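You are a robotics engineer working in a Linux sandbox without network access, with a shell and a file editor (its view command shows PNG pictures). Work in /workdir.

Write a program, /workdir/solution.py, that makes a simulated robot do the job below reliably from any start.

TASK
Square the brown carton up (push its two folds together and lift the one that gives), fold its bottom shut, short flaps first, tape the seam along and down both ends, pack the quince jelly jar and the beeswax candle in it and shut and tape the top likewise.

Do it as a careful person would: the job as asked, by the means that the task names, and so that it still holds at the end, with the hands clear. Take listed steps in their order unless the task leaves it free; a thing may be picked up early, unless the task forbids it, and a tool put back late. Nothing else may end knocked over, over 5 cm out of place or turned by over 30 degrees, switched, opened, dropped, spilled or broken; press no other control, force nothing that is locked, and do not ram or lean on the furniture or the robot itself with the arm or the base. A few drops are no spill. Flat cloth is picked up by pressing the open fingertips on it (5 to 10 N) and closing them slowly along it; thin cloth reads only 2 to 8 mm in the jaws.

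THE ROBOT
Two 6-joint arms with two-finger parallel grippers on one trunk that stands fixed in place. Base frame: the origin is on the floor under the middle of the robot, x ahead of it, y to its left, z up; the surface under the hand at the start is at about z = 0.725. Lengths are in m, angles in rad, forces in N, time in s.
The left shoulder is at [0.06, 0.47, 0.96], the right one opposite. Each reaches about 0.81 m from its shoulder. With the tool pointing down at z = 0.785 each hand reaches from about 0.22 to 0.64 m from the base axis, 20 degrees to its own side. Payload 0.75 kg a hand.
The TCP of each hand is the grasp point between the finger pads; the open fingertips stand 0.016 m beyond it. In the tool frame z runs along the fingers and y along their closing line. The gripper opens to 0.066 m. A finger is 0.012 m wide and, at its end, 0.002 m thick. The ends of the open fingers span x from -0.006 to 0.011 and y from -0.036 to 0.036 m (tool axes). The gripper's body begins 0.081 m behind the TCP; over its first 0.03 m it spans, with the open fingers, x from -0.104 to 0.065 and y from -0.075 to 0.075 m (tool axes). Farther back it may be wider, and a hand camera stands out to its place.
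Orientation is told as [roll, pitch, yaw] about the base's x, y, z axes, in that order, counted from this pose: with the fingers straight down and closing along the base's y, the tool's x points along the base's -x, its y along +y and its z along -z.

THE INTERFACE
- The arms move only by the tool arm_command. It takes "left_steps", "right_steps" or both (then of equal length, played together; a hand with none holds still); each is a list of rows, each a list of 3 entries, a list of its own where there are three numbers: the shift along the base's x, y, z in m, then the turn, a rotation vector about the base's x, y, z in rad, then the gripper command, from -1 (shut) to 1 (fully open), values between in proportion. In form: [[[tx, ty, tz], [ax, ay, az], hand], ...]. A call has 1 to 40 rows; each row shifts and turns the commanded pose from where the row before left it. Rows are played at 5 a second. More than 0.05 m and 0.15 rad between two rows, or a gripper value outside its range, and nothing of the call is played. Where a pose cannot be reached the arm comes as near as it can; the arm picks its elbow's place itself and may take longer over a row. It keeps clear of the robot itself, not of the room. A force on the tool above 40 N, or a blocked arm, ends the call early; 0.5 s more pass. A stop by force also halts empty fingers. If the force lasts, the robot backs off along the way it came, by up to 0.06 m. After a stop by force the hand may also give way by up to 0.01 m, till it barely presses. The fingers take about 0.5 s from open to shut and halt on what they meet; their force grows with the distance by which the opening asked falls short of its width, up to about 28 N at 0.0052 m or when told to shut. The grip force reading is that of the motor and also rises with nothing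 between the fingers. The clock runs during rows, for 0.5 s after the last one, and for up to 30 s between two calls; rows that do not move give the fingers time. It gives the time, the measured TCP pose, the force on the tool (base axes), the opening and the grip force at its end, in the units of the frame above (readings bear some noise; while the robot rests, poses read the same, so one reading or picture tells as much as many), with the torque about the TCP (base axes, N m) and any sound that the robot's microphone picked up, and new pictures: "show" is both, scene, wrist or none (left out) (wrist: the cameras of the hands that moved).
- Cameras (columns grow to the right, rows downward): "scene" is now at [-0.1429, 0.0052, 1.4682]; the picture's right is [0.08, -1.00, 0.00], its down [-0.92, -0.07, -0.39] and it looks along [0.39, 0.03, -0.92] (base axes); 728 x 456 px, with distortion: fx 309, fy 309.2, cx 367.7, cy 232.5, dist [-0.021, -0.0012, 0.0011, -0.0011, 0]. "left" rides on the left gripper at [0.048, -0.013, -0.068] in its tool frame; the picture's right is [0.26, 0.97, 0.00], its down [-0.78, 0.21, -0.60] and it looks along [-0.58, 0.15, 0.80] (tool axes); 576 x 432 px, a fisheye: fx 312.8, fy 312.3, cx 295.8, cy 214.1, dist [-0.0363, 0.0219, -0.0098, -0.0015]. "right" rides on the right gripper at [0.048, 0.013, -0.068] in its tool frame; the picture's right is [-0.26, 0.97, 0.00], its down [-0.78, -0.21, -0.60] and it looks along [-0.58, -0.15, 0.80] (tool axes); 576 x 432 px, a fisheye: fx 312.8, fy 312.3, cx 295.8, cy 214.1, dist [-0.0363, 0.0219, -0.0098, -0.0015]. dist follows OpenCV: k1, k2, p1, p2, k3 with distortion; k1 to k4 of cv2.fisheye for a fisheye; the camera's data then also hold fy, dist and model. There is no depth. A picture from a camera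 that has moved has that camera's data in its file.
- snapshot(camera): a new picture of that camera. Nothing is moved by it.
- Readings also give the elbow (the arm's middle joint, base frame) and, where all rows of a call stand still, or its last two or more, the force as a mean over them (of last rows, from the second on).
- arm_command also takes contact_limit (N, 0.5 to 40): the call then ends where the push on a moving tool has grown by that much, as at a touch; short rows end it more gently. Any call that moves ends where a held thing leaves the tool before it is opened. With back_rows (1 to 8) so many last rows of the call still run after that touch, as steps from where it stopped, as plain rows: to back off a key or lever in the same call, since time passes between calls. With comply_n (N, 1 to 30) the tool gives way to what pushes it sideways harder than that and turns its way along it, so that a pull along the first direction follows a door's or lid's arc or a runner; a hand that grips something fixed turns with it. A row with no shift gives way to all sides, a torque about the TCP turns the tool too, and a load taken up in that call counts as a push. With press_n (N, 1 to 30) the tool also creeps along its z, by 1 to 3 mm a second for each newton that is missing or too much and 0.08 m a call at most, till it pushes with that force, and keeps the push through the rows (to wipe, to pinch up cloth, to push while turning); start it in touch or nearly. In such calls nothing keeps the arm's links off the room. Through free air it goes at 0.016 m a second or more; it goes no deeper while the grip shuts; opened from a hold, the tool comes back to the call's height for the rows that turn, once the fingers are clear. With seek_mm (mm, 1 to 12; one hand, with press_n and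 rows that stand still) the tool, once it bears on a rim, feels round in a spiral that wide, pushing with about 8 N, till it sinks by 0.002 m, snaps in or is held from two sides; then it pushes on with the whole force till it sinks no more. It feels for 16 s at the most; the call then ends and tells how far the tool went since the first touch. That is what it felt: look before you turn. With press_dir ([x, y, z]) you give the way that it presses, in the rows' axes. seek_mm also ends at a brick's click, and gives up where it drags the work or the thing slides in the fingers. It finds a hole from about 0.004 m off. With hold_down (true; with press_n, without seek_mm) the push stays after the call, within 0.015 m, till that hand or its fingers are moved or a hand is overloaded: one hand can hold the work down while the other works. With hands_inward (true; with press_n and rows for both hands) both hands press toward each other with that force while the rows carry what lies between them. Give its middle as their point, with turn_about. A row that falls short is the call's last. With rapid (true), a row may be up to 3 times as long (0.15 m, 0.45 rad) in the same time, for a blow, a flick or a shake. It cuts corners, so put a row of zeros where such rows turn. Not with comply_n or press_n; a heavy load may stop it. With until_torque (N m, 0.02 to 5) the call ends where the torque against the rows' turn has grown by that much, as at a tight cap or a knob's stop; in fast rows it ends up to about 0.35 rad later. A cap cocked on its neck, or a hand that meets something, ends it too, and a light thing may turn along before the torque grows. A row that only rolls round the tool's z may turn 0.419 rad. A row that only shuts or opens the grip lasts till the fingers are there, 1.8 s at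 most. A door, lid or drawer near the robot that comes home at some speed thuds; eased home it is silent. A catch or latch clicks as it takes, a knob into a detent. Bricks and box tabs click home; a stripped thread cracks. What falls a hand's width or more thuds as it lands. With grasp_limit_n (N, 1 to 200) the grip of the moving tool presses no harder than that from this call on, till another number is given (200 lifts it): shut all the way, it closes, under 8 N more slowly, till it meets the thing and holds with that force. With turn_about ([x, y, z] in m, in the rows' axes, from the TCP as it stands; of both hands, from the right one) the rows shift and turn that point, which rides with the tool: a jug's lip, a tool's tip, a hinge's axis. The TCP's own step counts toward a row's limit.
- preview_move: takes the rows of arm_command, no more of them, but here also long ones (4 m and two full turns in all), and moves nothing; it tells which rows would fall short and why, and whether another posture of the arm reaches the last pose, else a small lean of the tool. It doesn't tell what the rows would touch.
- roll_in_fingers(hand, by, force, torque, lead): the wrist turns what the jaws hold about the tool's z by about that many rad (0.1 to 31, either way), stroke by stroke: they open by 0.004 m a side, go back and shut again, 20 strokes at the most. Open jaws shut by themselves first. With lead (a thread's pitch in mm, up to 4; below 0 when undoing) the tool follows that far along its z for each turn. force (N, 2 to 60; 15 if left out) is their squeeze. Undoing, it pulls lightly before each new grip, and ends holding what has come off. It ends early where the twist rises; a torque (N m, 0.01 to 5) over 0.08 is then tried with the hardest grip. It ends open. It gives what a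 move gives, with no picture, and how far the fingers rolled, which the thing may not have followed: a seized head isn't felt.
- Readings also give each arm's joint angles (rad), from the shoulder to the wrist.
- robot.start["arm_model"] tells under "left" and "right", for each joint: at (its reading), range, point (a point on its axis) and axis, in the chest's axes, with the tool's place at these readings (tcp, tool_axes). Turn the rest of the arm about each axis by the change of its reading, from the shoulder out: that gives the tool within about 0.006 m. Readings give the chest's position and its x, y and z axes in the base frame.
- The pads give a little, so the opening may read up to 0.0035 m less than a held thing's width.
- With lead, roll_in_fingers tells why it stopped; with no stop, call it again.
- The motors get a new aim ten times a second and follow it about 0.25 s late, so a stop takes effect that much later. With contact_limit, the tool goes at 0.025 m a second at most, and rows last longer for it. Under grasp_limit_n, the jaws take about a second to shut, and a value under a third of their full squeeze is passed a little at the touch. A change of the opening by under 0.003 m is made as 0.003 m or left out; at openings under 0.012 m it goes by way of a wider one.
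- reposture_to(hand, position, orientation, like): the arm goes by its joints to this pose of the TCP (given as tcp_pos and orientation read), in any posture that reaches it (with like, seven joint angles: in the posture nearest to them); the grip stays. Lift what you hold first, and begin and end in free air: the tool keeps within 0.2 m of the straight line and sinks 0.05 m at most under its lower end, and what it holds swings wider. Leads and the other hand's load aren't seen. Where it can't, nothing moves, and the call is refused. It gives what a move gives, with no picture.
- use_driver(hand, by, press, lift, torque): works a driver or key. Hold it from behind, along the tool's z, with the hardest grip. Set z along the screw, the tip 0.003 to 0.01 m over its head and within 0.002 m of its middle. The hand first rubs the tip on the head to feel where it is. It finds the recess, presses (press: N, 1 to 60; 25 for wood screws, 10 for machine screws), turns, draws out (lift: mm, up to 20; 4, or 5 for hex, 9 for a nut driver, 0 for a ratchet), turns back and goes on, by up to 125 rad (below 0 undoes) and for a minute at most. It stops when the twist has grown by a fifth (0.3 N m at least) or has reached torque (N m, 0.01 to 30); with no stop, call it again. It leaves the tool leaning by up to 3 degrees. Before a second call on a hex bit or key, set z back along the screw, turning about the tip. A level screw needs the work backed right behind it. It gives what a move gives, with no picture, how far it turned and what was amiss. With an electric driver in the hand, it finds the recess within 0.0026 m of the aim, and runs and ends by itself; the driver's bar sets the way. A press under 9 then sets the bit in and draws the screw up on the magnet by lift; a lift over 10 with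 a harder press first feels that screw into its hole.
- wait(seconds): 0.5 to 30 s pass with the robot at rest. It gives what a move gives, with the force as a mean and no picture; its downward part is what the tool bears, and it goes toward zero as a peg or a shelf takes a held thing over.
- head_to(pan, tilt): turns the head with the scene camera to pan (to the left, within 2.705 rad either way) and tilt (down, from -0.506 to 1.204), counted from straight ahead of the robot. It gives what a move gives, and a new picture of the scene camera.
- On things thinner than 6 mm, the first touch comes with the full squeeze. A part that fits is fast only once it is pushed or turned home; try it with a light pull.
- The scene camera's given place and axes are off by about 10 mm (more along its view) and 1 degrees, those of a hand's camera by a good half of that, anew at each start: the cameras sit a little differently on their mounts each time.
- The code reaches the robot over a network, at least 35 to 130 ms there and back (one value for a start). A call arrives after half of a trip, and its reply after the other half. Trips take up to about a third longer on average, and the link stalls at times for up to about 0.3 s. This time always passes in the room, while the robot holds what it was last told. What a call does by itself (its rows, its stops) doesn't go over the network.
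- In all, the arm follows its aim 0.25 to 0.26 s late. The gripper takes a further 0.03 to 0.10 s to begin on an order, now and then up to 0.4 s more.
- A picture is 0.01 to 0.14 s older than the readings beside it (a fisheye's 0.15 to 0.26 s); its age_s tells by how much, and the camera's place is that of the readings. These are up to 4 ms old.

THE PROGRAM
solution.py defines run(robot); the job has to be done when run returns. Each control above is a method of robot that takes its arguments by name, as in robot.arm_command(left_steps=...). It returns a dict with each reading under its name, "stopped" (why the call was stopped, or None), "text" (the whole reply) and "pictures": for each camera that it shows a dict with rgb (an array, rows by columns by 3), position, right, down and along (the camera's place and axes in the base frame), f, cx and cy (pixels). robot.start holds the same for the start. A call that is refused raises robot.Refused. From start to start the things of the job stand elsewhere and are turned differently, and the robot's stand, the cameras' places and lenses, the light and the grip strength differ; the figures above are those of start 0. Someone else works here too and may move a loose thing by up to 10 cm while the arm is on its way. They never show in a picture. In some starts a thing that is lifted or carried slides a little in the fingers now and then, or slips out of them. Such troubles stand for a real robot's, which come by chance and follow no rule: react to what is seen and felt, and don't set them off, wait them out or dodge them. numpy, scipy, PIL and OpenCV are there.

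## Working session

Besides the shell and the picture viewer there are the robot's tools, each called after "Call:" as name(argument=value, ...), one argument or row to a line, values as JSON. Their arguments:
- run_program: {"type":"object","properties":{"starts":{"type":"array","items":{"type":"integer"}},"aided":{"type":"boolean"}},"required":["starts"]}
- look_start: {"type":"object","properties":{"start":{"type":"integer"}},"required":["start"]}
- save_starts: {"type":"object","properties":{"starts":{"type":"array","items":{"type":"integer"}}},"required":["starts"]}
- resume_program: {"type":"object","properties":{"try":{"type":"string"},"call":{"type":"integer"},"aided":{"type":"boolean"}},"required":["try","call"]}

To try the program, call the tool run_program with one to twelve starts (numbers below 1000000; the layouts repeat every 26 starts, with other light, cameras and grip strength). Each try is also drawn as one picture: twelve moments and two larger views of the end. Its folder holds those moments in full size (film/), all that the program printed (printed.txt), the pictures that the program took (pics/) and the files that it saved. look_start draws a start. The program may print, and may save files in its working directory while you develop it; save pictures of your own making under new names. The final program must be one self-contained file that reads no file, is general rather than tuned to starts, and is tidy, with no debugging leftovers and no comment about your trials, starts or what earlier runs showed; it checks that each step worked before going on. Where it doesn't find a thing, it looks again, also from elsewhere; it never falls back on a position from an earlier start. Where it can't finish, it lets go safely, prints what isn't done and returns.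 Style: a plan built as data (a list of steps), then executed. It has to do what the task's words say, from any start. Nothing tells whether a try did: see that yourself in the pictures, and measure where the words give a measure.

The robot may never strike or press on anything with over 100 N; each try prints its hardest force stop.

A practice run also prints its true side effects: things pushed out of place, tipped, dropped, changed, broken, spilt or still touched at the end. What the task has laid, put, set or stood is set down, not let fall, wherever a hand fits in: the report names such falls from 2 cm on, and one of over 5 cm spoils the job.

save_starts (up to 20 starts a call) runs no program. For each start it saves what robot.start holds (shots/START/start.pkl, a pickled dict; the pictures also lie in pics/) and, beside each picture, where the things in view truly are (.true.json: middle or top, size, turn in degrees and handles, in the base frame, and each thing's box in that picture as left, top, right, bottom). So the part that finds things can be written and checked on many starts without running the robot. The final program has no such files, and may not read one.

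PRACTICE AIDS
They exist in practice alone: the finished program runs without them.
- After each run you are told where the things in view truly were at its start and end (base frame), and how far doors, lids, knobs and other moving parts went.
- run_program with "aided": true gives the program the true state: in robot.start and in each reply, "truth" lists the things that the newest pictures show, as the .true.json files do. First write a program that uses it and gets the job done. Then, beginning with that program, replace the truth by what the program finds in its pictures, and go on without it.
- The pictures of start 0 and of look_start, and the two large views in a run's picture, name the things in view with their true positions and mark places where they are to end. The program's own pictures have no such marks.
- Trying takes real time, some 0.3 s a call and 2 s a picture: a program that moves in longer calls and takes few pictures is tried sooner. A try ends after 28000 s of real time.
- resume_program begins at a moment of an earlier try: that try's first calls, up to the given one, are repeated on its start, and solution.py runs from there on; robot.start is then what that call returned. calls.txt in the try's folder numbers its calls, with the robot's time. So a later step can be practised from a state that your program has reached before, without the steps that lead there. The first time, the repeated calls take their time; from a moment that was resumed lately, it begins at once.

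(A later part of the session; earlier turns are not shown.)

```bash
cd /workdir/dev && cat job3.py job5.py job6.py
```

```text
    def fold_short(self):
        """Creases the two short flaps against their walls and, holding them so, turns the carton for taping."""
        arms = self.arms

        def arc(box, h, angle, force=0., radius=.045):
            out, angle = SIDE[h] * box.u, rad(angle)
            R = rolled(h, box.top + LONG / 2 * out + .04 * Z, leaning(rad(8), -out, box.u))
            inward = -np.cos(angle) * out - np.sin(angle) * Z
            on_flap = box.top - .004 * Z + (LONG / 2 - radius * np.sin(angle)) * out + radius * np.cos(angle) * Z
            return tip_at(on_flap - .004 * inward - .012 * R[:, 0] + .034 * np.sign(R[:, 1] @ out) * R[:, 1], R, force * inward, 1)
        box = self.hover(lambda box: {h: arc(box, h, -20, radius=.1) for h in HANDS})
        arms.place({h: arc(box, h, -25) for h in HANDS}, .003)
        arms.move({h: [arc(box, h, a, 4 * (a > 0)) for a in np.linspace(-10, 125, 10)] + [arc(box, h, 125)] for h in HANDS}, step=.008)
        arms.show('in')  #D
        for grip in (0, -.5, -1):
            arms.set_grip({h: grip for h in HANDS}, 5, grasp_limit_n=15)
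        arms.show('creased')  #D
        demand(all(.0045 < arms.opening(h) < .02 for h in HANDS), 'a short flap was not folded')
        place, held = box.but(**TAPING[box.stance]), {h: arms.at(h) for h in HANDS}
        self.carton = box.toward(place, .5).but(flaps=SHORT_FOLDED)
        arms.move(in_turn([carried(held, box, box.toward(place, k), .01) for k in np.linspace(0, 1, 7)] + [carried(held, box, place, -.002)]), step=.012, turn=.06)
        arms.show('carried')  #D
        arms.set_grip({h: .4 for h in HANDS}, 3, grasp_limit_n=200)
        arms.move({h: [arms.goal[h].moved(.02 * Z, grip=.7), eased(h, arms.goal[h].moved(.11 * Z))] for h in HANDS}, step=.015)
        self.look(**TAPING[box.stance])

    def fold_long(self):
        """Creases one long flap after the other, the second hand backing the carton."""
        arms = self.arms

        def arc(box, h, angle, force=0., radius=.047, push=0.):
            out, angle = -SIDE[h] * box.d, rad(angle)
            R = rolled(h, box.top + WIDE / 2 * out + .04 * Z, leaning(rad(41 - 5 * SIDE[h]), -out, box.d))
            inward = -np.cos(angle) * out - np.sin(angle) * Z
            on_flap = box.top + (WIDE / 2 - radius * np.sin(angle)) * out + (radius * np.cos(angle) + self.droop[h]) * Z
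            return eased(h, tip_at(on_flap - .004 * inward, R, force * unit(inward - .6 * np.sin(angle) * Z) - push * out, -1))

        def crease(h, backing):
            """Follows the flap round, pushing the harder the less it gives."""
            def reached():
                tip = arms.at(h).tip - box.top
                return np.degrees(np.arctan2(WIDE / 2 + .004 + SIDE[h] * tip @ box.d, tip[2] - self.droop[h]))
            arms.move({h: arc(box, h, np.degrees(box.flaps[2 + (h == 'left')]), 1), **backing(1)}, step=.006)
            angle, force = reached(), 5.
            for _ in range(16):
                arms.move({h: arc(box, h, max(angle, 0) + 14, force), **backing(force * np.cos(rad(angle)))}, step=.006)
                tip = arms.at(h).tip - box.top; print('crease', h, round(reached()), round(np.hypot(WIDE / 2 + SIDE[h] * tip @ box.d, tip[2] - self.droop[h]), 3), force)  #D
                force = np.clip(force + min(2.5, (11 - reached() + angle) / 4), 6, 15)
                angle = max(angle, reached())
                if angle > 60:
                    return arms.move(in_turn([{h: arc(box, h, a, f), **backing(0)} for a, f in ((80, 7), (90, 8), (90, 13))]), step=.006)
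            raise Trouble('a long flap would not fold')
        box = self.hover(lambda box: {h: arc(box, h, -25, radius=.1) for h in HANDS})
        beside = arc(box, 'left', 0, radius=.015).moved(.018 * box.d)
        arms.place({'right': arc(box, 'right', -20), 'left': beside}, .003)
        crease('right', lambda force: {'left': arc(box, 'left', 0, force, .015)})
        arms.show('one')  #D
        arms.place({'left': [beside, arc(box, 'left', -20)]}, .003, step=.01)
        crease('left', lambda force: {'right': arc(box, 'right', 90, 13, push=.7 * force)})
        arms.show('two')  #D
        arms.wait(3)
        arms.move({h: [eased(h, arms.at(h).moved(up * Z - SIDE[h] * out * box.d)) for out, up in ((0, 0), (.012, .035), (.02, .065), (.06, .085))]
                   for h in HANDS}, step=.015)
        self.perhaps = [box.but(flaps=CREASED * folded) for folded in ([1, 1, 1, 0], [1, 1, 0, 1])]
        demand(self.look(flaps=CREASED).flaps[2:].min() > rad(41), 'a long flap has sprung back too far')

    def hold_shut(self):
        """The left hand presses both long flaps down, astride the seam near its end."""
        arms = self.arms

        def astride(box, z, force=0., grip=1):
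            return {'left': eased('left', tip_at(box.top - .06 * box.u + z * Z, leaning(rad(25), box.u, -box.d), -force * Z, grip))}
        before, box = self.carton, self.hover(lambda box: astride(box, .1))
        demand(box.off(before) < .02, 'the carton has been moved')
        arms.place(astride(box, .05))
        arms.move(in_turn([astride(box, *stage) for stage in ((.024, 0, 1), (.022, 8, .9), (.016, 15, .7), (.008, 18, .5), (0, 18, .3))]), step=.006)
        arms.move(astride(box, arms.at('left').tip[2] - box.top[2], 20, .1), step=.006)
        arms.show('hold', 'left')  #D
        demand(arms.at('left').tip[2] < box.top[2] + .017, 'the long flaps would not go down')
        self.carton = box.but(flaps=SHUT)
        self.verify(self.eyes.carton_stayed(self.carton, .016), 'the carton seems to give way under the hand')

    def clasp(self, spot, pitch, place, tipped):
        """Takes the standing carton by its end walls between the pads of the outer fingers, and sets it down
        at place, tipped away from the robot. spot: how far toward the far wall and the top from its middle."""
        arms, lean, higher = self.arms, rad(22 if tipped else 30), dict.fromkeys(HANDS, 0.)

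        def between(box, k, gap, lift=0., force=0., back=0., up=0.):
            now, angle = box.toward(place, k), k * rad(tipped)
            A = Rz(now.yaw + np.pi / 2) @ Ry(angle)
            middle = np.array([now.x, now.y, TABLE + HEIGHT[box.stance] * np.cos(angle) + (WIDE + CARD) / 2 * np.sin(angle) + lift])
            ways = {}
            for h in HANDS:
                out, R = -SIDE[h] * Y, Ry(rad(pitch)) @ leaning(lean, SIDE[h] * Y, Y) @ Rz(SIDE[h] * rad(pitch) / 6)
                point = [spot[0], 0, spot[1] + higher[h]] + (LONG / 2 + gap) * out + .033 * SIDE[h] * R[:, 1] + back * Ry(rad(pitch)) @ Z
                ways[h] = eased(h, tip_at(middle + A @ point + up * (Z - .4 * X), A @ R, -force * A @ out, 1), .59)
            return ways

        def gap_at(k):
            return np.mean([SIDE[h] * (arms.at(h).p - way.p) @ box.toward(place, k).u for h, way in between(box, k, 0).items()])
        if self.carton.stance == 'lying':
            return
        box = self.hover(lambda box: between(box, 0, .07, back=.03, up=.05))
        gap = .028 + .03 * abs(np.sin(rad(pitch)))
        arms.place(between(box, 0, gap, back=.035), .004)
        arms.move(between(box, 0, gap), step=.012)
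        for h in HANDS:
            held_up = arms.at(h).p[2] - arms.goal[h].p[2]
            if held_up > .002 and arms.last[h + '_ft_force'][2] > 7:
                higher[h] = held_up + .004
        arms.show('lowered'); print(higher)  #D
        arms.place(between(box, 0, gap), .003)
        before = np.inf
        while before - gap > .002:
            arms.move(between(box, 0, gap - .005, 0, SQUEEZE), step=.005)
            before, gap = gap, gap_at(0)
            arms.show('clamped %.0f %.0f' % (before * 1e3, gap * 1e3))  #D
            if MOCK: gap = 0; break  #D
            demand(gap > -.024, 'the end walls were missed')
        self.perhaps, height = [place], .032 if box.stance == 'inverted' else .008
        arms.move(between(box, 0, gap, .6 * height, SQUEEZE), step=.005)
        for shares in np.linspace(.05, 1, 12).reshape(3, 4):
            arms.move(in_turn([between(box, k, gap, height, SQUEEZE) for k in shares]), step=.01, turn=.06)
            arms.show('carried %.0f' % (gap_at(shares[-1]) * 1e3))  #D
            if MOCK: continue  #D
            gap += np.clip(gap_at(shares[-1]) - gap, -.006, .006)
        arms.move(between(box, 1, gap, -.002, SQUEEZE), step=.006)
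        arms.show('set')  #D
        arms.move(in_turn([between(box, 1, gap), between(box, 1, gap + .018), between(box, 1, gap + .03, up=.05)]), step=.01)
        self.carton, self.perhaps = place, [box]
        demand(self.look().stance == place.stance, 'the carton slipped between the hands')

    def reposition(self, pitch, tolerances, **place):
        """Brings the standing carton to a place, unless it is near enough; with each try, less near will do."""
        for tolerance in tolerances:
            if self.carton.off(self.carton.but(**place)) > tolerance:
                self.clasp((0, WALL / 2 - .018), pitch, self.carton.but(**place), 0)

    def align(self):
        self.reposition(0, (.03, .04), **TAPING[self.carton.stance])

    def straighten(self):
        place = dict(x=.45, y=0., yaw=-np.pi / 2)
        self.reposition(-15, (.015, .03), **place)
        demand(self.carton.stance == 'lying' or self.carton.off(self.carton.but(**place)) < .05, 'the carton was not set straight')

    def lay_down(self):
        """Tips the inverted carton, so that it lies with its open end toward the robot."""
        self.clasp((.022 - WIDE / 2, -.015), -63, Carton('lying', .455, 0., -np.pi / 2, taped=True), 90)

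    def pack(self, name, side):
        """Sets a thing on the carton's floor, on its far (1) or near (-1) side. The hand's camera faces the free side."""
        arms = self.arms

        def over(foot, up=0., grip=None):
            across = side * np.cross(Z, self.carton.u)
            return {'left': Way(foot + (ITEM_HEIGHT[name] - .002 + up) * Z, leaning(rad(8), across, np.cross(Z, across)), grip=grip)}

        def find():
            self.rest()
            return self.eyes.item(name)

        def beneath(item):
            arms.place(over(item.p, .045), .003)
            return self.eyes.item_under_hand(name, item)
        foot = self.approach(find(), lambda item: over(item.p, .09, 1), beneath, find).p
        arms.place(over(foot, .035))
        arms.place(over(foot), step=.012)
        arms.set_grip({'left': -1}, 7, grasp_limit_n=14)
        arms.show('grip', 'left')  #D
        demand(.04 < arms.opening('left') < .056, f'the {name} was missed')
        self.way_back = [over(foot, .19), over(foot)]
        arms.move(in_turn([over(foot, .02), over(foot, .19)]), step=.02)
        box = self.carton = self.eyes.carton([self.carton])
        floor = np.r_[(box.c + side * .029 * np.cross(Z, box.u))[:2], TABLE + .005]
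        arms.place(over(floor, .19), step=.025)
        arms.show('above', 'left'); arms.snap('left')  #D
        arms.place(over(floor, .03), step=.015)
        arms.touch(['left'], over(floor)['left'].tip[2])
        arms.show('down', 'left')  #D
        demand(arms.opening('left') > .04, f'the {name} has left the hand')
        arms.set_grip({'left': 1}, 4, grasp_limit_n=200)
        self.way_back = []
        arms.move(over(floor, .15), step=.02)
        self.eyes.item_under_hand(name, Spot(floor)); arms.snap()  #D
        self.rest()

    def set_down(self):
        arms = self.arms
        if self.in_hand is not None and arms.holds('right'):
            self.withdraw_gun()
            self.lay_gun()
        elif self.way_back and arms.holds('left'):
            arms.shift('left', (self.way_back[0]['left'].p - arms.goal['left'].p) * Z, step=.02)
            arms.place(in_turn(self.way_back), .003, step=.02)
            self.way_back = []

    def let_go(self):
        """Sets down what the hands hold, opens them and takes them away."""
        arms = self.arms
        arms.wait(.5)
        for _ in range(2):
            with suppress(Trouble):
                self.set_down()
        self.in_hand, self.way_back, arms.load['right'] = None, [], None
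        laden = list(filter(arms.holds, HANDS))
        if laden:
            with suppress(Trouble):
                drop = min(arms.at(h).tip[2] for h in laden) - TABLE
                arms.move({h: eased(h, arms.goal[h].moved(-drop * Z)) for h in laden}, step=.005, contact_limit=6)
            arms.set_grip(dict.fromkeys(laden, 1), grasp_limit_n=200)
        self.rest()

    def recover(self):
        self.let_go()
        if self.carton.stance != 'lying' and not self.carton.taped:
            self.perhaps += [self.carton.but(flaps=flaps) for flaps in (OPEN, SHORT_FOLDED, CREASED, SHUT)]
        self.look()


# back: how many steps before it the work is taken up again, if the step fails.
Step = namedtuple('Step', 'what action arguments back', defaults=((), 0))
ATTEMPTS = 5


def shutting(end):
    return [Step(f'fold the short {end} flaps', Job.fold_short),
            Step('keep the carton in reach', Job.align),
            Step(f'fold the long {end} flaps', Job.fold_long, back=1),
            Step('keep the carton in reach', Job.align),
            Step(f'hold the {end} shut', Job.hold_shut, back=1),
            Step('take the tape gun', Job.take_gun, back=2),
            Step(f'tape the far end of the {end}', Job.tape_far_end, back=3),
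            Step(f'tape the seam of the {end}', Job.tape_seam, back=4),
            Step(f'tape the near end of the {end}', Job.tape_near_end, back=5),
            Step('put the tape gun back', Job.return_gun),
            Step(f'check the tape of the {end}', Job.check_tape, back=7)]


PLAN = [Step('find the carton', Job.begin),
        Step('square the carton up', Job.square),
        Step('stand it bottom up', Job.stand, ('inverted',), back=1),
        *shutting('bottom'),
        Step('set the carton straight', Job.straighten),
        Step('lay it on its side', Job.lay_down, back=1),
        Step('stand it on its bottom', Job.stand, ('upright',)),
        Step(f'pack the {JAR}', Job.pack, (JAR, 1)),
        Step(f'pack the {CANDLE}', Job.pack, (CANDLE, -1)),
        *shutting('top')]


def run(robot):
    job, setbacks, index = Job(robot), Counter(), 0
    index = restore(job, setbacks)  #D
    while index < len(PLAN) and max(setbacks.values(), default=0) < ATTEMPTS:
        step = PLAN[index]
        if mark(job, index, setbacks): return  #D
        try:
            step.action(job, *step.arguments)
            index += 1
        except (Trouble, robot.Refused) as trouble:
            print(f'Setback ({step.what}): {trouble}')
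            if setback(job, trouble, setbacks): return  #D
            setbacks[index] += 1
            index -= step.back * (setbacks[index] < ATTEMPTS)
            with suppress(Trouble, robot.Refused):
                job.recover()
    mark(job, index, setbacks)  #D
    for doubt in job.doubts:
        print(f'Not sure: {doubt}')
    print('Not done: ' + '; '.join(step.what for step in PLAN[index:]) if PLAN[index:] else 'Done.')
```

```bash
cd /workdir/dev && cat eye1.py eye2.py eye4.py
```

```text
BOARD = np.array([-.241, .168, .591, .851])


def blurred(image, sigma):
    return cv2.GaussianBlur(image, (0, 0), sigma)


def pixels(image, uv):
    """The image's values at rows of places between its pixels; nought outside it."""
    uv = uv.astype(np.float32)
    return cv2.remap(image, uv[..., 0], uv[..., 1], cv2.INTER_LINEAR)


class View:
    """A picture with its camera. mount: how far the camera is shifted and turned, in its own axes."""

    def __init__(self, picture, mount):
        self.fisheye, self.dist = picture.get('model') == 'fisheye', np.array(picture['dist'], float)
        scale = 1 / 3 if self.fisheye else 1
        self.rgb = cv2.resize(np.asarray(picture['rgb'], np.float32), None, fx=scale, fy=scale, interpolation=cv2.INTER_AREA)
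        axes = Rot.from_matrix(np.column_stack([picture[k] for k in ('right', 'down', 'along')])).as_matrix()
        self.place, self.axes = picture['position'] + axes @ mount[:3], axes @ rot(mount[3:])
        self.focal = scale * np.array([picture['f'], picture['fy']])
        self.centre = scale * (np.array([picture['cx'], picture['cy']]) + .5) - .5

    def project(self, points):
        q = (points - self.place) @ self.axes
        if self.fisheye:
            aside = np.hypot(q[..., :1], q[..., 1:2]) + 1e-9
            angle = np.minimum(np.arctan2(aside, q[..., 2:]), 1.4)
            return q[..., :2] / aside * angle * np.polyval([*self.dist[::-1], 1], angle ** 2) * self.focal + self.centre
        k1, k2, p1, p2, k3 = self.dist
        x, y = q[..., 0] / q[..., 2], q[..., 1] / q[..., 2]
        r2 = np.minimum(x * x + y * y, 4)
        grow = 1 + r2 * (k1 + r2 * (k2 + r2 * k3)) + 2 * (p1 * y + p2 * x)
        return np.stack([x * grow + p2 * r2, y * grow + p1 * r2], -1) * self.focal + self.centre

    def inside(self, uv, margin=2):
        return ((uv > margin) & (uv < np.array(self.rgb.shape[1::-1]) - 1 - margin)).all(-1)

    def across(self, points, tangents):
        """Where points of edges lie in the picture, and the way across the edges there."""
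        uv = self.project(points)
        along = self.project(points + .001 * tangents) - uv
        return uv, along[..., ::-1] * [1, -1] / (np.linalg.norm(along, axis=-1, keepdims=True) + 1e-9)


def board_outline():
    back, front, side, top = BOARD
    corners = np.array([[front, side, top], [front, -side, top], [back, -side, top], [back, side, top]])
    sides = list(zip(corners, np.roll(corners, -1, 0)))
    return np.vstack([np.linspace(a, b, 74)[2:-2] for a, b in sides]), np.repeat([unit(b - a) for a, b in sides], 70, 0)


def board_edges(view, reach):
    """Points of the outline of the robot's black board, where they are seen, and the way across the edge there."""
    points, tangents = board_outline()
    uv, out = view.across(points, tangents)
    offsets = np.arange(-reach, reach + .1, .25)
    ahead = ((points - view.place) @ view.axes[:, 2] > .2) & view.inside(uv, reach + 1)
    points, uv, out = points[ahead], uv[ahead], out[ahead]
    profile = pixels(blurred(view.rgb, .7), uv[:, None] + offsets[:, None] * out[:, None])
    if reach > 5:
        hue = profile / (profile.sum(-1, keepdims=True) + 20)
        hue -= hue.mean(-1, keepdims=True)
        coloured = np.linalg.norm(hue - np.median(hue[:, :8], (0, 1)), axis=-1) > .05
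        found, good = offsets[coloured.argmax(1)], coloured.any(1) & ~coloured[:, 0]
    else:
        energy = (np.diff(profile, axis=1) ** 2).sum(-1) ** 2
        found, good = energy @ (offsets[1:] - .125) / (energy.sum(1) + 1e-9), energy.max(1) > 6 * energy[:, [0, -1]].max(1) + 4
    return points[good], (uv + found[:, None] * out)[good], out[good]


def camera_mount(pictures):
    """How the scene camera truly sits, from the outline of the robot's own board."""
    mount = np.zeros(6)
    for reach in (28, 10, 3, 3):
        seen = [board_edges(View(picture, mount), reach) for picture in pictures]

        def misses(mount):
            off = [((View(picture, mount).project(points) - uv) * out).sum(1) for picture, (points, uv, out) in zip(pictures, seen)]
            return np.r_[np.concatenate(off) / (reach / 10), mount / [.02, .02, .03, .04, .04, .04]]
        mount = least_squares(misses, mount, loss='cauchy' if reach < 20 else 'soft_l1', x_scale=.01).x
    return mount


TABLE_COLOUR, TAPE = np.float32([230, 190, 145]), .048


def ramp(values, nought, one):
    return np.clip((values - nought) / (one - nought), 0, 1).astype(np.float32)


class Scene(View):
    """A view with its colours balanced on the table, and with maps of its edges' strength and slant."""

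    def __init__(self, picture, mount):
        super().__init__(picture, mount)
        smooth = blurred(self.rgb, .7)
        table = pixels(smooth, self.project(grid(np.linspace(.26, .62, 40), np.linspace(-.5, .5, 80), [TABLE])[None]))[0]
        wood = (table[:, 0] > 1.05 * table[:, 1]) & (table[:, 0] > .6 * np.percentile(table[:, 0], 97))
        red, green, blue = np.moveaxis(smooth * (TABLE_COLOUR / np.median(table[wood], 0) if wood.sum() > 20 else 1), -1, 0)
        self.light = red + green + blue
        self.warm, self.green = (red - blue) / (self.light + 40), (green - red) / (self.light + 40)
        grey = (np.abs(self.warm - .02) < .06) & (np.abs(self.green + .02) < .035) & (self.light < 500)
        _, parts, sizes, _ = cv2.connectedComponentsWithStats(cv2.morphologyEx(grey.astype(np.uint8), cv2.MORPH_OPEN, np.ones((4, 4), np.uint8)))
        self.robot = ((parts > 0) & (sizes[parts, cv2.CC_STAT_AREA] > 160)).astype(np.uint8)
        hidden = cv2.dilate(self.robot, np.ones((6, 6), np.uint8)).astype(np.float32)
        down, right = np.gradient(np.dstack([np.log(self.light + 60), 5 * self.warm, 3 * self.green]), axis=(0, 1))
        slant = blurred(np.dstack([(right * right - down * down).sum(-1), 2 * (right * down).sum(-1)]), .8)
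        energy = np.linalg.norm(slant, axis=-1, keepdims=True) + 1e-9
        slant *= np.log1p(energy / .02 ** 2) ** .6 / energy * (1 - hidden[..., None])
        fine = np.dstack([slant, hidden]).astype(np.float32)
        self.maps = fine, blurred(fine, 1.3), blurred(fine, 2.5)
        self.colours = {'green': ramp(self.green, 0, .05), 'sage': ramp(self.green, -.05, -.01), 'orange': ramp(self.warm, .19, .25),
                        'pale': ramp(self.warm, .36, .26) * ramp(self.green, .04, .01),
                        'black': ramp(self.warm, .2, .14) * ramp(self.green, .05, .02) * ramp(self.light, 340, 250),
                        'white': ramp(self.warm, .1, .07) * ramp(self.green, .02, 0) * ramp(self.light, 450, 520)}

    def hue(self, colour, points):
        """For rows of points: what share of them has this colour."""
        return pixels(self.colours[colour], self.project(points)).mean(-1)

    def edginess(self, points, tangents, level):
        """For rows of points on edges: how well the picture bears each out, and how far it is hidden."""
        uv, n = self.across(points, tangents)
        a, b, hidden = np.moveaxis(pixels(self.maps[level], uv), -1, 0)
        return a * (n[..., 0] ** 2 - n[..., 1] ** 2) + 2 * b * n[..., 0] * n[..., 1], hidden


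def climb(score, start, spread, levels=(2, 2, 1, 1, 1, 0, 0, 0, 0, 0, 0, 0), count=160):
    """The best parameters near start. score takes rows of them and how blurred a picture to use."""
    draw, mean, cov = np.random.default_rng(0), np.array(start, float), np.diag(np.square(spread) + 1e-12)
    for level in levels:
        tried = mean + draw.standard_normal((count, len(mean))) @ np.linalg.cholesky(cov).T
        best = tried[np.argsort(-score(tried, level))[:count // 8]] - mean
        mean, cov = mean + best.mean(0), .25 * cov + .75 * best.T @ best / len(best)
    return mean


def peaks(tried, scores, apart, count):
    """The best few rows that lie apart from each other."""
    found = []
    for _ in range(count):
        found.append(tried[scores.argmax()])
        scores = np.where((np.abs(tried - found[-1]) < apart).all(1), -np.inf, scores)
    return found


def grid(*axes):
    return np.stack(np.meshgrid(*axes), -1).reshape(-1, len(axes))


class CartonModel:
    """The carton's panels and edges, as sums of its axes u, d and t, its walls' normals and its flaps' ways."""

    def __init__(self, carton):
        self.stance = carton.stance
        u, d, t, short, long, *flaps = np.eye(9)
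        other_shut = carton.stance == 'upright' or (carton.stance == 'lying' and carton.taped)
        self.panels, lines = [], []
        for i, (side, is_long) in enumerate(((-1, 0), (1, 0), (-1, 1), (1, 1))):
            way, half, out = (u, LONG / 2, side * long) if is_long else (d, WIDE / 2, side * short)
            middle = side * (WIDE / 2 * d if is_long else LONG / 2 * u) + CARD / 2 * out
            corner = middle - half * way - WALL / 2 * t
            self.panels.append((corner, 2 * half * way, WALL * t))
            if is_long:
                lines += [(corner + k * LONG * u + CARD / 2 * (2 * k - 1) * short, WALL * t, 1) for k in (0, 1)]
            ends = (1, flaps[i], carton.flaps[i] > .3), (-1, -out if other_shut else -t, other_shut)
            for end, flap, folded in ends:
                inset = 0 if is_long else .004
                hinge, width = middle + end * (WALL / 2 - inset) * t - (half - .002) * way, 2 * (half - .002) * way
                lines.append((hinge, width, 1 if folded else .4))
                if end > 0 or not other_shut:
                    self.panels.append((hinge, width, FLAP * flap))
                    lines += [(hinge, FLAP * flap, 1), (hinge + width, FLAP * flap, 1), (hinge + FLAP * flap, width, 1)]
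        if carton.taped and carton.stance != 'lying':
            for edge in (-TAPE / 2 * d, TAPE / 2 * d):
                start = edge + (WALL + CARD) / 2 * t - (LONG / 2 + CARD) * u
                lines += [(start, (LONG + 2 * CARD) * u, 1), (start, -3 * CELL * t, 1)]
        samples = [(a + k * b, b / np.abs(b).max(), weight) for a, b, weight in lines
                   for n in [int(np.abs(b).max() / .011)] for k in (np.arange(n) + .5) / n]
        self.points, self.tangents, self.weights = map(np.array, zip(*samples))

    def axes(self, rows):
        """rows: x, y, yaw, angle, and the folds of the short flaps, the near one and the far one."""
        x, y, yaw, angle, *folds = (column[:, None] for column in np.atleast_2d(rows).T)
        u, level = np.cos(yaw) * X + np.sin(yaw) * Y, np.cos(yaw) * Y - np.sin(yaw) * X
        up = Z + 0 * u
        long, t, z = (up, -level, CARD + WIDE / 2 * np.sin(angle)) if self.stance == 'lying' else (level, up, HEIGHT[self.stance])
        d, short = np.cos(angle) * u + np.sin(angle) * long, np.sin(angle) * u - np.cos(angle) * long
        flaps = [np.cos(fold) * t - np.sin(fold) * out for fold, out in zip([folds[0]] + folds, (-short, short, -long, long))]
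        return (x * X + y * Y + (TABLE + z) * Z)[:, None], np.stack([u, d, t, short, long] + flaps, 1)

    def in_view(self, row, eye):
        """Which of the edges' points no panel hides."""
        centre, axes = (a[0] for a in self.axes(row))
        points, seen = centre + self.points @ axes, True
        rays = eye - points
        for corner, a, b in np.array(self.panels) @ axes:
            normal = np.cross(a, b)
            far = (centre + corner - points) @ normal / (rays @ normal + 1e-12)
            on = (points + far[:, None] * rays - centre - corner) @ np.linalg.pinv([a, b])
            seen &= ~((far > .003) & (np.abs(on - .5) < .5).all(1))
        return seen

    def scorer(self, scene, row, every=1):
        """Scores rows of parameters by the edges that are in view at this one."""
        k = np.flatnonzero(self.in_view(row, scene.place))[::every]

        def score(rows, level, hidden_worth=.4):
            centre, axes = self.axes(rows)
            edge, hidden = scene.edginess(centre + self.points[k] @ axes, self.tangents[k] @ axes, level)
            return (edge + hidden_worth * hidden) @ self.weights[k] / self.weights[k].sum()
        return score

    def fit(self, scene, row, spread):
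        row = climb(self.scorer(scene, row, 2), row, spread, (2, 1, 1, 1, 0, 0))
        row = climb(self.scorer(scene, row), row, .3 * spread, (0,) * 6)
        return self.scorer(scene, row)(row, 0)[0], row

    def sheared(self, row, angle, side):
        """The row with another angle, the near or the far wall staying in its place."""
        new = row + np.r_[0, 0, 0, angle, 0, 0, 0]
        new[:2] += side * WIDE / 2 * (self.axes(new)[1][0, 1] - self.axes(row)[1][0, 1])[:2]
        return new


def find_carton(scene, prior, rigid=False):
    """The carton, in the stance of prior and within a hand's width of it, and how well it fits.
    If rigid, it keeps the shape of prior."""
    model, folds = CartonModel(prior), prior.flaps[1:]
    loose = np.where((folds > .3) & (folds[1] < 1.4), .1, .02) * (prior.stance != 'lying')

    def best(starts):
        fits = [model.fit(scene, row, np.r_[.004, .004, .035, np.r_[.04 * (row[3] > .1), loose] * (not rigid)]) for row in starts]
        return max(fits, key=lambda fit: fit[0])[1]
    angles = rad([2, 25, 50, 70, 88]) if prior.stance == 'lying' and not prior.taped else rad([80, 89, 98])
    starts, shifts = [prior.row], np.arange(-.128, .129, .008)
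    for angle in [prior.angle] if rigid else angles:
        tried = grid(prior.x + shifts, prior.y + shifts, prior.yaw + rad(np.arange(-42, 43, 6)), [angle], *folds[:, None])
        scores = model.scorer(scene, tried[len(tried) // 2], 3)(tried, 2)
        starts += peaks(tried, scores, np.r_[.02, .02, .2, np.ones(4)], 2)
    row = best(starts)
    if row[3] > .1 and not rigid:
        row = best([row] + [model.sheared(np.r_[row[:4], folds], angle, side) for angle in (-.12, .12) for side in (-1, 1)])
    found = prior.but(x=row[0], y=row[1], yaw=row[2], angle=max(row[3], rad(2)), flaps=row[[4, 4, 5, 6]])
    return found, model.scorer(scene, row)(row, 0)[0]


WORKING_GAZE, OTHER_GAZES = (0., .95), ((.4, 1.15), (-.4, 1.15))
ENOUGH = {'carton': 1.27, 'tape gun': 2.2, JAR: 2.7, CANDLE: 2.7}


class Eyes:
    def __init__(self, arms):
        self.arms, self.mount = arms, np.zeros(6)

    def gaze(self, pan, tilt):
        return self.arms.note(self.arms.robot.head_to(pan=pan, tilt=tilt))['pictures']['scene']

    def calibrate(self):
        self.mount = camera_mount([self.gaze(*gaze) for gaze in ((.6, 1.2), (-.6, 1.2), (0., 1.2), WORKING_GAZE)])

    def scene(self, camera='scene'):
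        picture = self.arms.note(self.arms.robot.snapshot(camera=camera))['pictures'][camera]
        return Scene(picture, self.mount * (camera == 'scene'))

    def search(self, name, finder):
        """What the finder sees well enough, if need be with the head turned elsewhere."""
        found, quality = finder(self.scene())
        if quality < ENOUGH[name]:
            print('   not seen', name, 'q %.2f' % quality)  #D
            others = [finder(Scene(self.gaze(*gaze), self.mount)) for gaze in OTHER_GAZES]
            found, quality = max(others, key=lambda fit: fit[1])
            self.gaze(*WORKING_GAZE)
        self.report(name, found, quality)  #D
        demand(quality >= ENOUGH[name], f'the {name} is not to be seen')
        return found

    def carton(self, priors):
        return self.search('carton', lambda scene: max((find_carton(scene, prior) for prior in priors), key=lambda fit: fit[1]))

    def carton_stayed(self, carton, within=.009):
        found, quality = find_carton(self.scene(), carton, rigid=True)
        if self.arms.now: self.arms.state()  #D
        print('   stayed? %.0f mm q %.2f' % (found.off(carton) * 1e3, quality))  #D
        return found.off(carton) < within and quality > 1.05

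    def gun(self):
        return self.search('tape gun', find_gun)

    def gun_stayed(self, gun):
        found, quality = find_gun(self.scene())
        print('   gun stayed? %.0f mm q %.2f' % (found.off(gun) * 1e3, quality))  #D
        return found.off(gun) < .008 and quality > ENOUGH['tape gun']

    def held_gun(self, roller, axes, hand, box, on_seam):
        """The gun's roller and axes; the given ones, if too little of it shows. The seam's height tells how far away it is."""
        hider = Rod(box.top - .085 * Z, [LONG + 2 * CARD, WIDE + 2 * CARD, .17], (None, None), Rz(box.yaw), 40)
        scene = self.scene()
        seen, quality = find_held_gun(scene, roller, axes, hand, [hider])
        self.report('held', (seen, (roller, axes)), quality)  #D
        roller, axes = seen if quality > 1.6 else (roller, axes)
        ray = roller - scene.place
        return roller + on_seam * np.clip(box.on_seam(0)[2] - roller[2], -.02, .02) * ray / ray[2], axes

    def item(self, name):
        return self.search(name, lambda scene: find_item(scene, name))

    def item_under_hand(self, name, item):
        found, quality = find_item(self.scene('left'), name, item.p, .04)
        print('   under hand q %.2f' % quality, np.round((found.p - item.p) * 1e3))  #D
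        return found.off(item) < .02 and quality > 2.5

    def clutter(self):
        """Points of the table that other things take up, and those of them that tall things do."""
        scene, spots = self.scene(), grid(np.arange(.22, .8, .006), np.arange(-.45, .55, .006), [TABLE])
        specks = spots[:, None] + circle(.003, 4)
        tray = spots[(scene.hue('green', specks + .012 * Z) > .7) & (spots[:, 1] > 0)]
        tall = [spots[scene.hue('white', specks) > .7], X[None]]
        gun, quality = find_gun(scene)
        if quality > ENOUGH['tape gun']:
            tall += [gun.point(point)[None] for rod in GUN for point in rod.edges(Y + Z)[0]]
        for name in ITEMS:
            item, quality = find_item(scene, name)
            if quality > ENOUGH[name]:
                tall.append(item.p + circle(.025))
        return np.vstack(tall + [tray])[:, :2], np.vstack(tall)[:, :2]

    def bare_pieces(self, box):
        """How many pieces of the strip are wanting on the seam and at the top of the near end."""
        scene = self.scene()
        seam = [box.top + (k - 5.5) * CELL * box.u + CARD / 2 * Z for k in range(12)]
        spots = np.array(seam + [box.top - (LONG / 2 + CARD) * box.u - down * Z for down in (.008, .023)])[:, None]
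        on, beside = (scene.project(spots + np.outer([-aside, aside], box.d)) for aside in (.01, .043))
        orange = scene.warm + scene.light / 2200
        print('   tape', pixels(orange, on).mean(1).round(2), pixels(orange, beside).mean(1).round(2))  #D
        return int((pixels(orange, on).mean(1) < np.median(pixels(orange, beside)) + .075).sum())
```

Call:
run_program(
  starts=[21,22,4,5,2,9,17,15,1,7,12,19],
  aided=true,
)

```text
start 21: the program ran to its end; ended at 100 s after 60 calls; force stops 0; side effects: none; picture: runs/094_start21/film.png
truly, at the start (base frame, m): brown carton middle [0.367, 0.03, 0.727], turned -122.0 degrees; quince jelly jar middle [0.422, 0.282, 0.763], turned -94.0 degrees; brown carton inside top [0.33, 0.053, 0.793], turned -122.0 degrees; beeswax candle middle [0.332, 0.288, 0.76], turned -4.0 degrees; gift tray middle [0.377, 0.285, 0.732], turned -94.0 degrees; brown carton back wall middle [0.298, -0.08, 0.735], turned to 178.0 degrees (shut 90.0, open 0.0); brown carton back top flap middle [0.369, -0.125, 0.735], turned to 0.0 degrees (shut 90.0, open 0.0); brown carton left wall middle [0.386, 0.059, 0.733], turned to 2.0 degrees (shut 90.0, open 0.0); brown carton front top flap middle [0.438, -0.015, 0.727], turned to 0.0 degrees (shut 90.0, open 0.0); brown carton left top flap middle [0.454, 0.017, 0.733], turned to 0.0 degrees (shut 90.0, open 0.0); brown carton back bottom flap middle [0.227, -0.035, 0.735], turned to 0.0 degrees (shut 90.0, open 0.0); brown carton front bottom flap middle [0.297, 0.074, 0.727], turned to 0.0 degrees (shut 90.0, open 0.0); brown carton left bottom flap middle [0.319, 0.102, 0.733], turned to 0.0 degrees (shut 90.0, open 0.0); green tape gun middle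 [0.353, -0.284, 0.754], turned -17.0 degrees; carton leaflet middle [0.745, -0.01, 0.858], turned -101.0 degrees
truly, at the end (base frame, m): quince jelly jar middle [0.422, 0.282, 0.763], turned -94.0 degrees; brown carton inside top [0.33, 0.053, 0.793], turned -122.0 degrees; beeswax candle middle [0.332, 0.288, 0.76], turned -4.0 degrees; green tape gun middle [0.353, -0.284, 0.754], turned -17.0 degrees; gift tray middle [0.377, 0.285, 0.732], turned -94.0 degrees; brown carton right top flap middle [0.347, -0.153, 0.729], turned to -0.0 degrees (shut 90.0, open 0.0); brown carton back top flap middle [0.369, -0.125, 0.735], turned to 0.0 degrees (shut 90.0, open 0.0); brown carton left bottom flap middle [0.319, 0.102, 0.733], turned to 0.0 degrees (shut 90.0, open 0.0); brown carton right wall middle [0.279, -0.11, 0.729], turned to 2.0 degrees (shut 90.0, open 0.0); brown carton back wall middle [0.298, -0.08, 0.735], turned to 178.0 degrees (shut 90.0, open 0.0); brown carton front bottom flap middle [0.297, 0.074, 0.727], turned to 0.0 degrees (shut 90.0, open 0.0); brown carton left wall middle [0.386, 0.059, 0.733], turned to 2.0 degrees (shut 90.0, open 0.0)
truly, parts that move: brown carton back wall turns from 90 (shut) to 0 (open) degrees: 178 at the start, 178 to 178 on the way, 178 at the end; brown carton back top flap turns from 90 (shut) to 0 (open) degrees: 0 at the start, 0 to 0 on the way, 0 at the end; brown carton left wall turns from 90 (shut) to 0 (open) degrees: 2 at the start, 2 to 2 on the way, 2 at the end; brown carton front top flap turns from 90 (shut) to 0 (open) degrees: 0 at the start, 0 to 0 on the way, 0 at the end; brown carton left top flap turns from 90 (shut) to 0 (open) degrees: 0 at the start, 0 to 0 on the way, 0 at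 the end; brown carton back bottom flap turns from 90 (shut) to 0 (open) degrees: 0 at the start, 0 to 0 on the way, 0 at the end; brown carton front bottom flap turns from 90 (shut) to 0 (open) degrees: 0 at the start, 0 to 0 on the way, 0 at the end; brown carton left bottom flap turns from 90 (shut) to 0 (open) degrees: 0 at the start, 0 to 0 on the way, 0 at the end

start 22: the program ran to its end; ended at 100 s after 60 calls; force stops 0; side effects: none; picture: runs/094_start22/film.png
truly, at the start (base frame, m): brown carton middle [0.356, 0.07, 0.727], turned -69.0 degrees; quince jelly jar middle [0.429, 0.315, 0.763], turned -89.0 degrees; brown carton inside top [0.315, 0.054, 0.793], turned -69.0 degrees; beeswax candle middle [0.339, 0.314, 0.76], turned 1.0 degrees; brown carton back wall middle [0.403, -0.051, 0.735], turned to 178.0 degrees (shut 90.0, open 0.0); brown carton back bottom flap middle [0.324, -0.081, 0.735], turned to 0.0 degrees (shut 90.0, open 0.0); brown carton front bottom flap middle [0.278, 0.04, 0.727], turned to 0.0 degrees (shut 90.0, open 0.0); brown carton left wall middle [0.344, 0.103, 0.733], turned to 2.0 degrees (shut 90.0, open 0.0); brown carton back top flap middle [0.481, -0.021, 0.735], turned to 0.0 degrees (shut 90.0, open 0.0); brown carton left bottom flap middle [0.269, 0.074, 0.733], turned to 0.0 degrees (shut 90.0, open 0.0); brown carton front top flap middle [0.435, 0.1, 0.727], turned to 0.0 degrees (shut 90.0, open 0.0); brown carton left top flap middle [0.418, 0.131, 0.733], turned to 0.0 degrees (shut 90.0, open 0.0); green tape gun middle [0.378, -0.259, 0.754], turned -9.0 degrees; gift tray middle [0.384, 0.315, 0.732], turned -89.0 degrees; carton leaflet middle [0.713, 0.028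, 0.858], turned -95.0 degrees
truly, at the end (base frame, m): quince jelly jar middle [0.429, 0.315, 0.763], turned -89.0 degrees; brown carton inside top [0.315, 0.054, 0.793], turned -69.0 degrees; beeswax candle middle [0.339, 0.314, 0.76], turned 1.0 degrees; gift tray middle [0.384, 0.315, 0.732], turned -89.0 degrees; green tape gun middle [0.378, -0.259, 0.754], turned -9.0 degrees; brown carton left top flap middle [0.418, 0.131, 0.733], turned to 0.0 degrees (shut 90.0, open 0.0); brown carton left wall middle [0.344, 0.103, 0.733], turned to 2.0 degrees (shut 90.0, open 0.0); brown carton right bottom flap middle [0.341, -0.113, 0.729], turned to -0.0 degrees (shut 90.0, open 0.0); brown carton front top flap middle [0.435, 0.1, 0.727], turned to 0.0 degrees (shut 90.0, open 0.0); brown carton back bottom flap middle [0.324, -0.081, 0.735], turned to 0.0 degrees (shut 90.0, open 0.0); brown carton right wall middle [0.415, -0.084, 0.729], turned to 2.0 degrees (shut 90.0, open 0.0); brown carton left bottom flap middle [0.269, 0.074, 0.733], turned to 0.0 degrees (shut 90.0, open 0.0)
truly, parts that move: brown carton back wall turns from 90 (shut) to 0 (open) degrees: 178 at the start, 178 to 178 on the way, 178 at the end; brown carton back bottom flap turns from 90 (shut) to 0 (open) degrees: 0 at the start, 0 to 0 on the way, 0 at the end; brown carton front bottom flap turns from 90 (shut) to 0 (open) degrees: 0 at the start, 0 to 0 on the way, 0 at the end; brown carton left wall turns from 90 (shut) to 0 (open) degrees: 2 at the start, 2 to 2 on the way, 2 at the end; brown carton back top flap turns from 90 (shut) to 0 (open) degrees: 0 at the start, 0 to 0 on the way, 0 at the end; brown carton left bottom flap turns from 90 (shut) to 0 (open) degrees: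 0 at the start, 0 to 0 on the way, 0 at the end; brown carton front top flap turns from 90 (shut) to 0 (open) degrees: 0 at the start, 0 to 0 on the way, 0 at the end; brown carton left top flap turns from 90 (shut) to 0 (open) degrees: 0 at the start, 0 to 0 on the way, 0 at the end

start 4: the program ran to its end; ended at 99 s after 60 calls; force stops 0; side effects: none; picture: runs/094_start4/film.png
truly, at the start (base frame, m): brown carton middle [0.389, 0.033, 0.727], turned -124.0 degrees; quince jelly jar middle [0.434, 0.303, 0.763], turned -93.0 degrees; brown carton inside top [0.352, 0.058, 0.793], turned -124.0 degrees; beeswax candle middle [0.344, 0.308, 0.76], turned -3.0 degrees; brown carton back wall middle [0.315, -0.074, 0.735], turned to 178.0 degrees (shut 90.0, open 0.0); brown carton left wall middle [0.409, 0.062, 0.733], turned to 2.0 degrees (shut 90.0, open 0.0); brown carton back bottom flap middle [0.246, -0.027, 0.735], turned to 0.0 degrees (shut 90.0, open 0.0); brown carton back top flap middle [0.384, -0.122, 0.735], turned to 0.0 degrees (shut 90.0, open 0.0); brown carton front bottom flap middle [0.32, 0.08, 0.727], turned to 0.0 degrees (shut 90.0, open 0.0); brown carton front top flap middle [0.458, -0.015, 0.727], turned to 0.0 degrees (shut 90.0, open 0.0); brown carton left bottom flap middle [0.343, 0.107, 0.733], turned to 0.0 degrees (shut 90.0, open 0.0); brown carton left top flap middle [0.474, 0.017, 0.733], turned to 0.0 degrees (shut 90.0, open 0.0); gift tray middle [0.389, 0.306, 0.732], turned -93.0 degrees; green tape gun middle [0.381, -0.32, 0.754], turned 25.0 degrees; carton leaflet middle [0.741, -0.002, 0.858], turned -86.0 degrees
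truly, at the end (base frame, m): quince jelly jar middle [0.434, 0.303, 0.763], turned -93.0 degrees; brown carton inside top [0.352, 0.058, 0.793], turned -124.0 degrees; beeswax candle middle [0.344, 0.308, 0.76], turned -3.0 degrees; green tape gun middle [0.381, -0.32, 0.754], turned 25.0 degrees; gift tray middle [0.389, 0.306, 0.732], turned -93.0 degrees; brown carton right top flap middle [0.361, -0.148, 0.729], turned to -0.0 degrees (shut 90.0, open 0.0); brown carton back top flap middle [0.384, -0.122, 0.735], turned to 0.0 degrees (shut 90.0, open 0.0); brown carton left bottom flap middle [0.343, 0.107, 0.733], turned to 0.0 degrees (shut 90.0, open 0.0); brown carton right wall middle [0.295, -0.103, 0.729], turned to 2.0 degrees (shut 90.0, open 0.0); brown carton front bottom flap middle [0.32, 0.08, 0.727], turned to 0.0 degrees (shut 90.0, open 0.0); brown carton back wall middle [0.315, -0.074, 0.735], turned to 178.0 degrees (shut 90.0, open 0.0); brown carton left wall middle [0.409, 0.062, 0.733], turned to 2.0 degrees (shut 90.0, open 0.0)
truly, parts that move: brown carton back wall turns from 90 (shut) to 0 (open) degrees: 178 at the start, 178 to 178 on the way, 178 at the end; brown carton left wall turns from 90 (shut) to 0 (open) degrees: 2 at the start, 2 to 2 on the way, 2 at the end; brown carton back bottom flap turns from 90 (shut) to 0 (open) degrees: 0 at the start, 0 to 0 on the way, 0 at the end; brown carton back top flap turns from 90 (shut) to 0 (open) degrees: 0 at the start, 0 to 0 on the way, 0 at the end; brown carton front bottom flap turns from 90 (shut) to 0 (open) degrees: 0 at the start, 0 to 0 on the way, 0 at the end; brown carton front top flap turns from 90 (shut) to 0 (open) degrees: 0 at the start, 0 to 0 on the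 way, 0 at the end; brown carton left bottom flap turns from 90 (shut) to 0 (open) degrees: 0 at the start, 0 to 0 on the way, 0 at the end; brown carton left top flap turns from 90 (shut) to 0 (open) degrees: 0 at the start, 0 to 0 on the way, 0 at the end

start 5: the program ran to its end; ended at 97 s after 60 calls; force stops 0; side effects: none; picture: runs/094_start5/film.png
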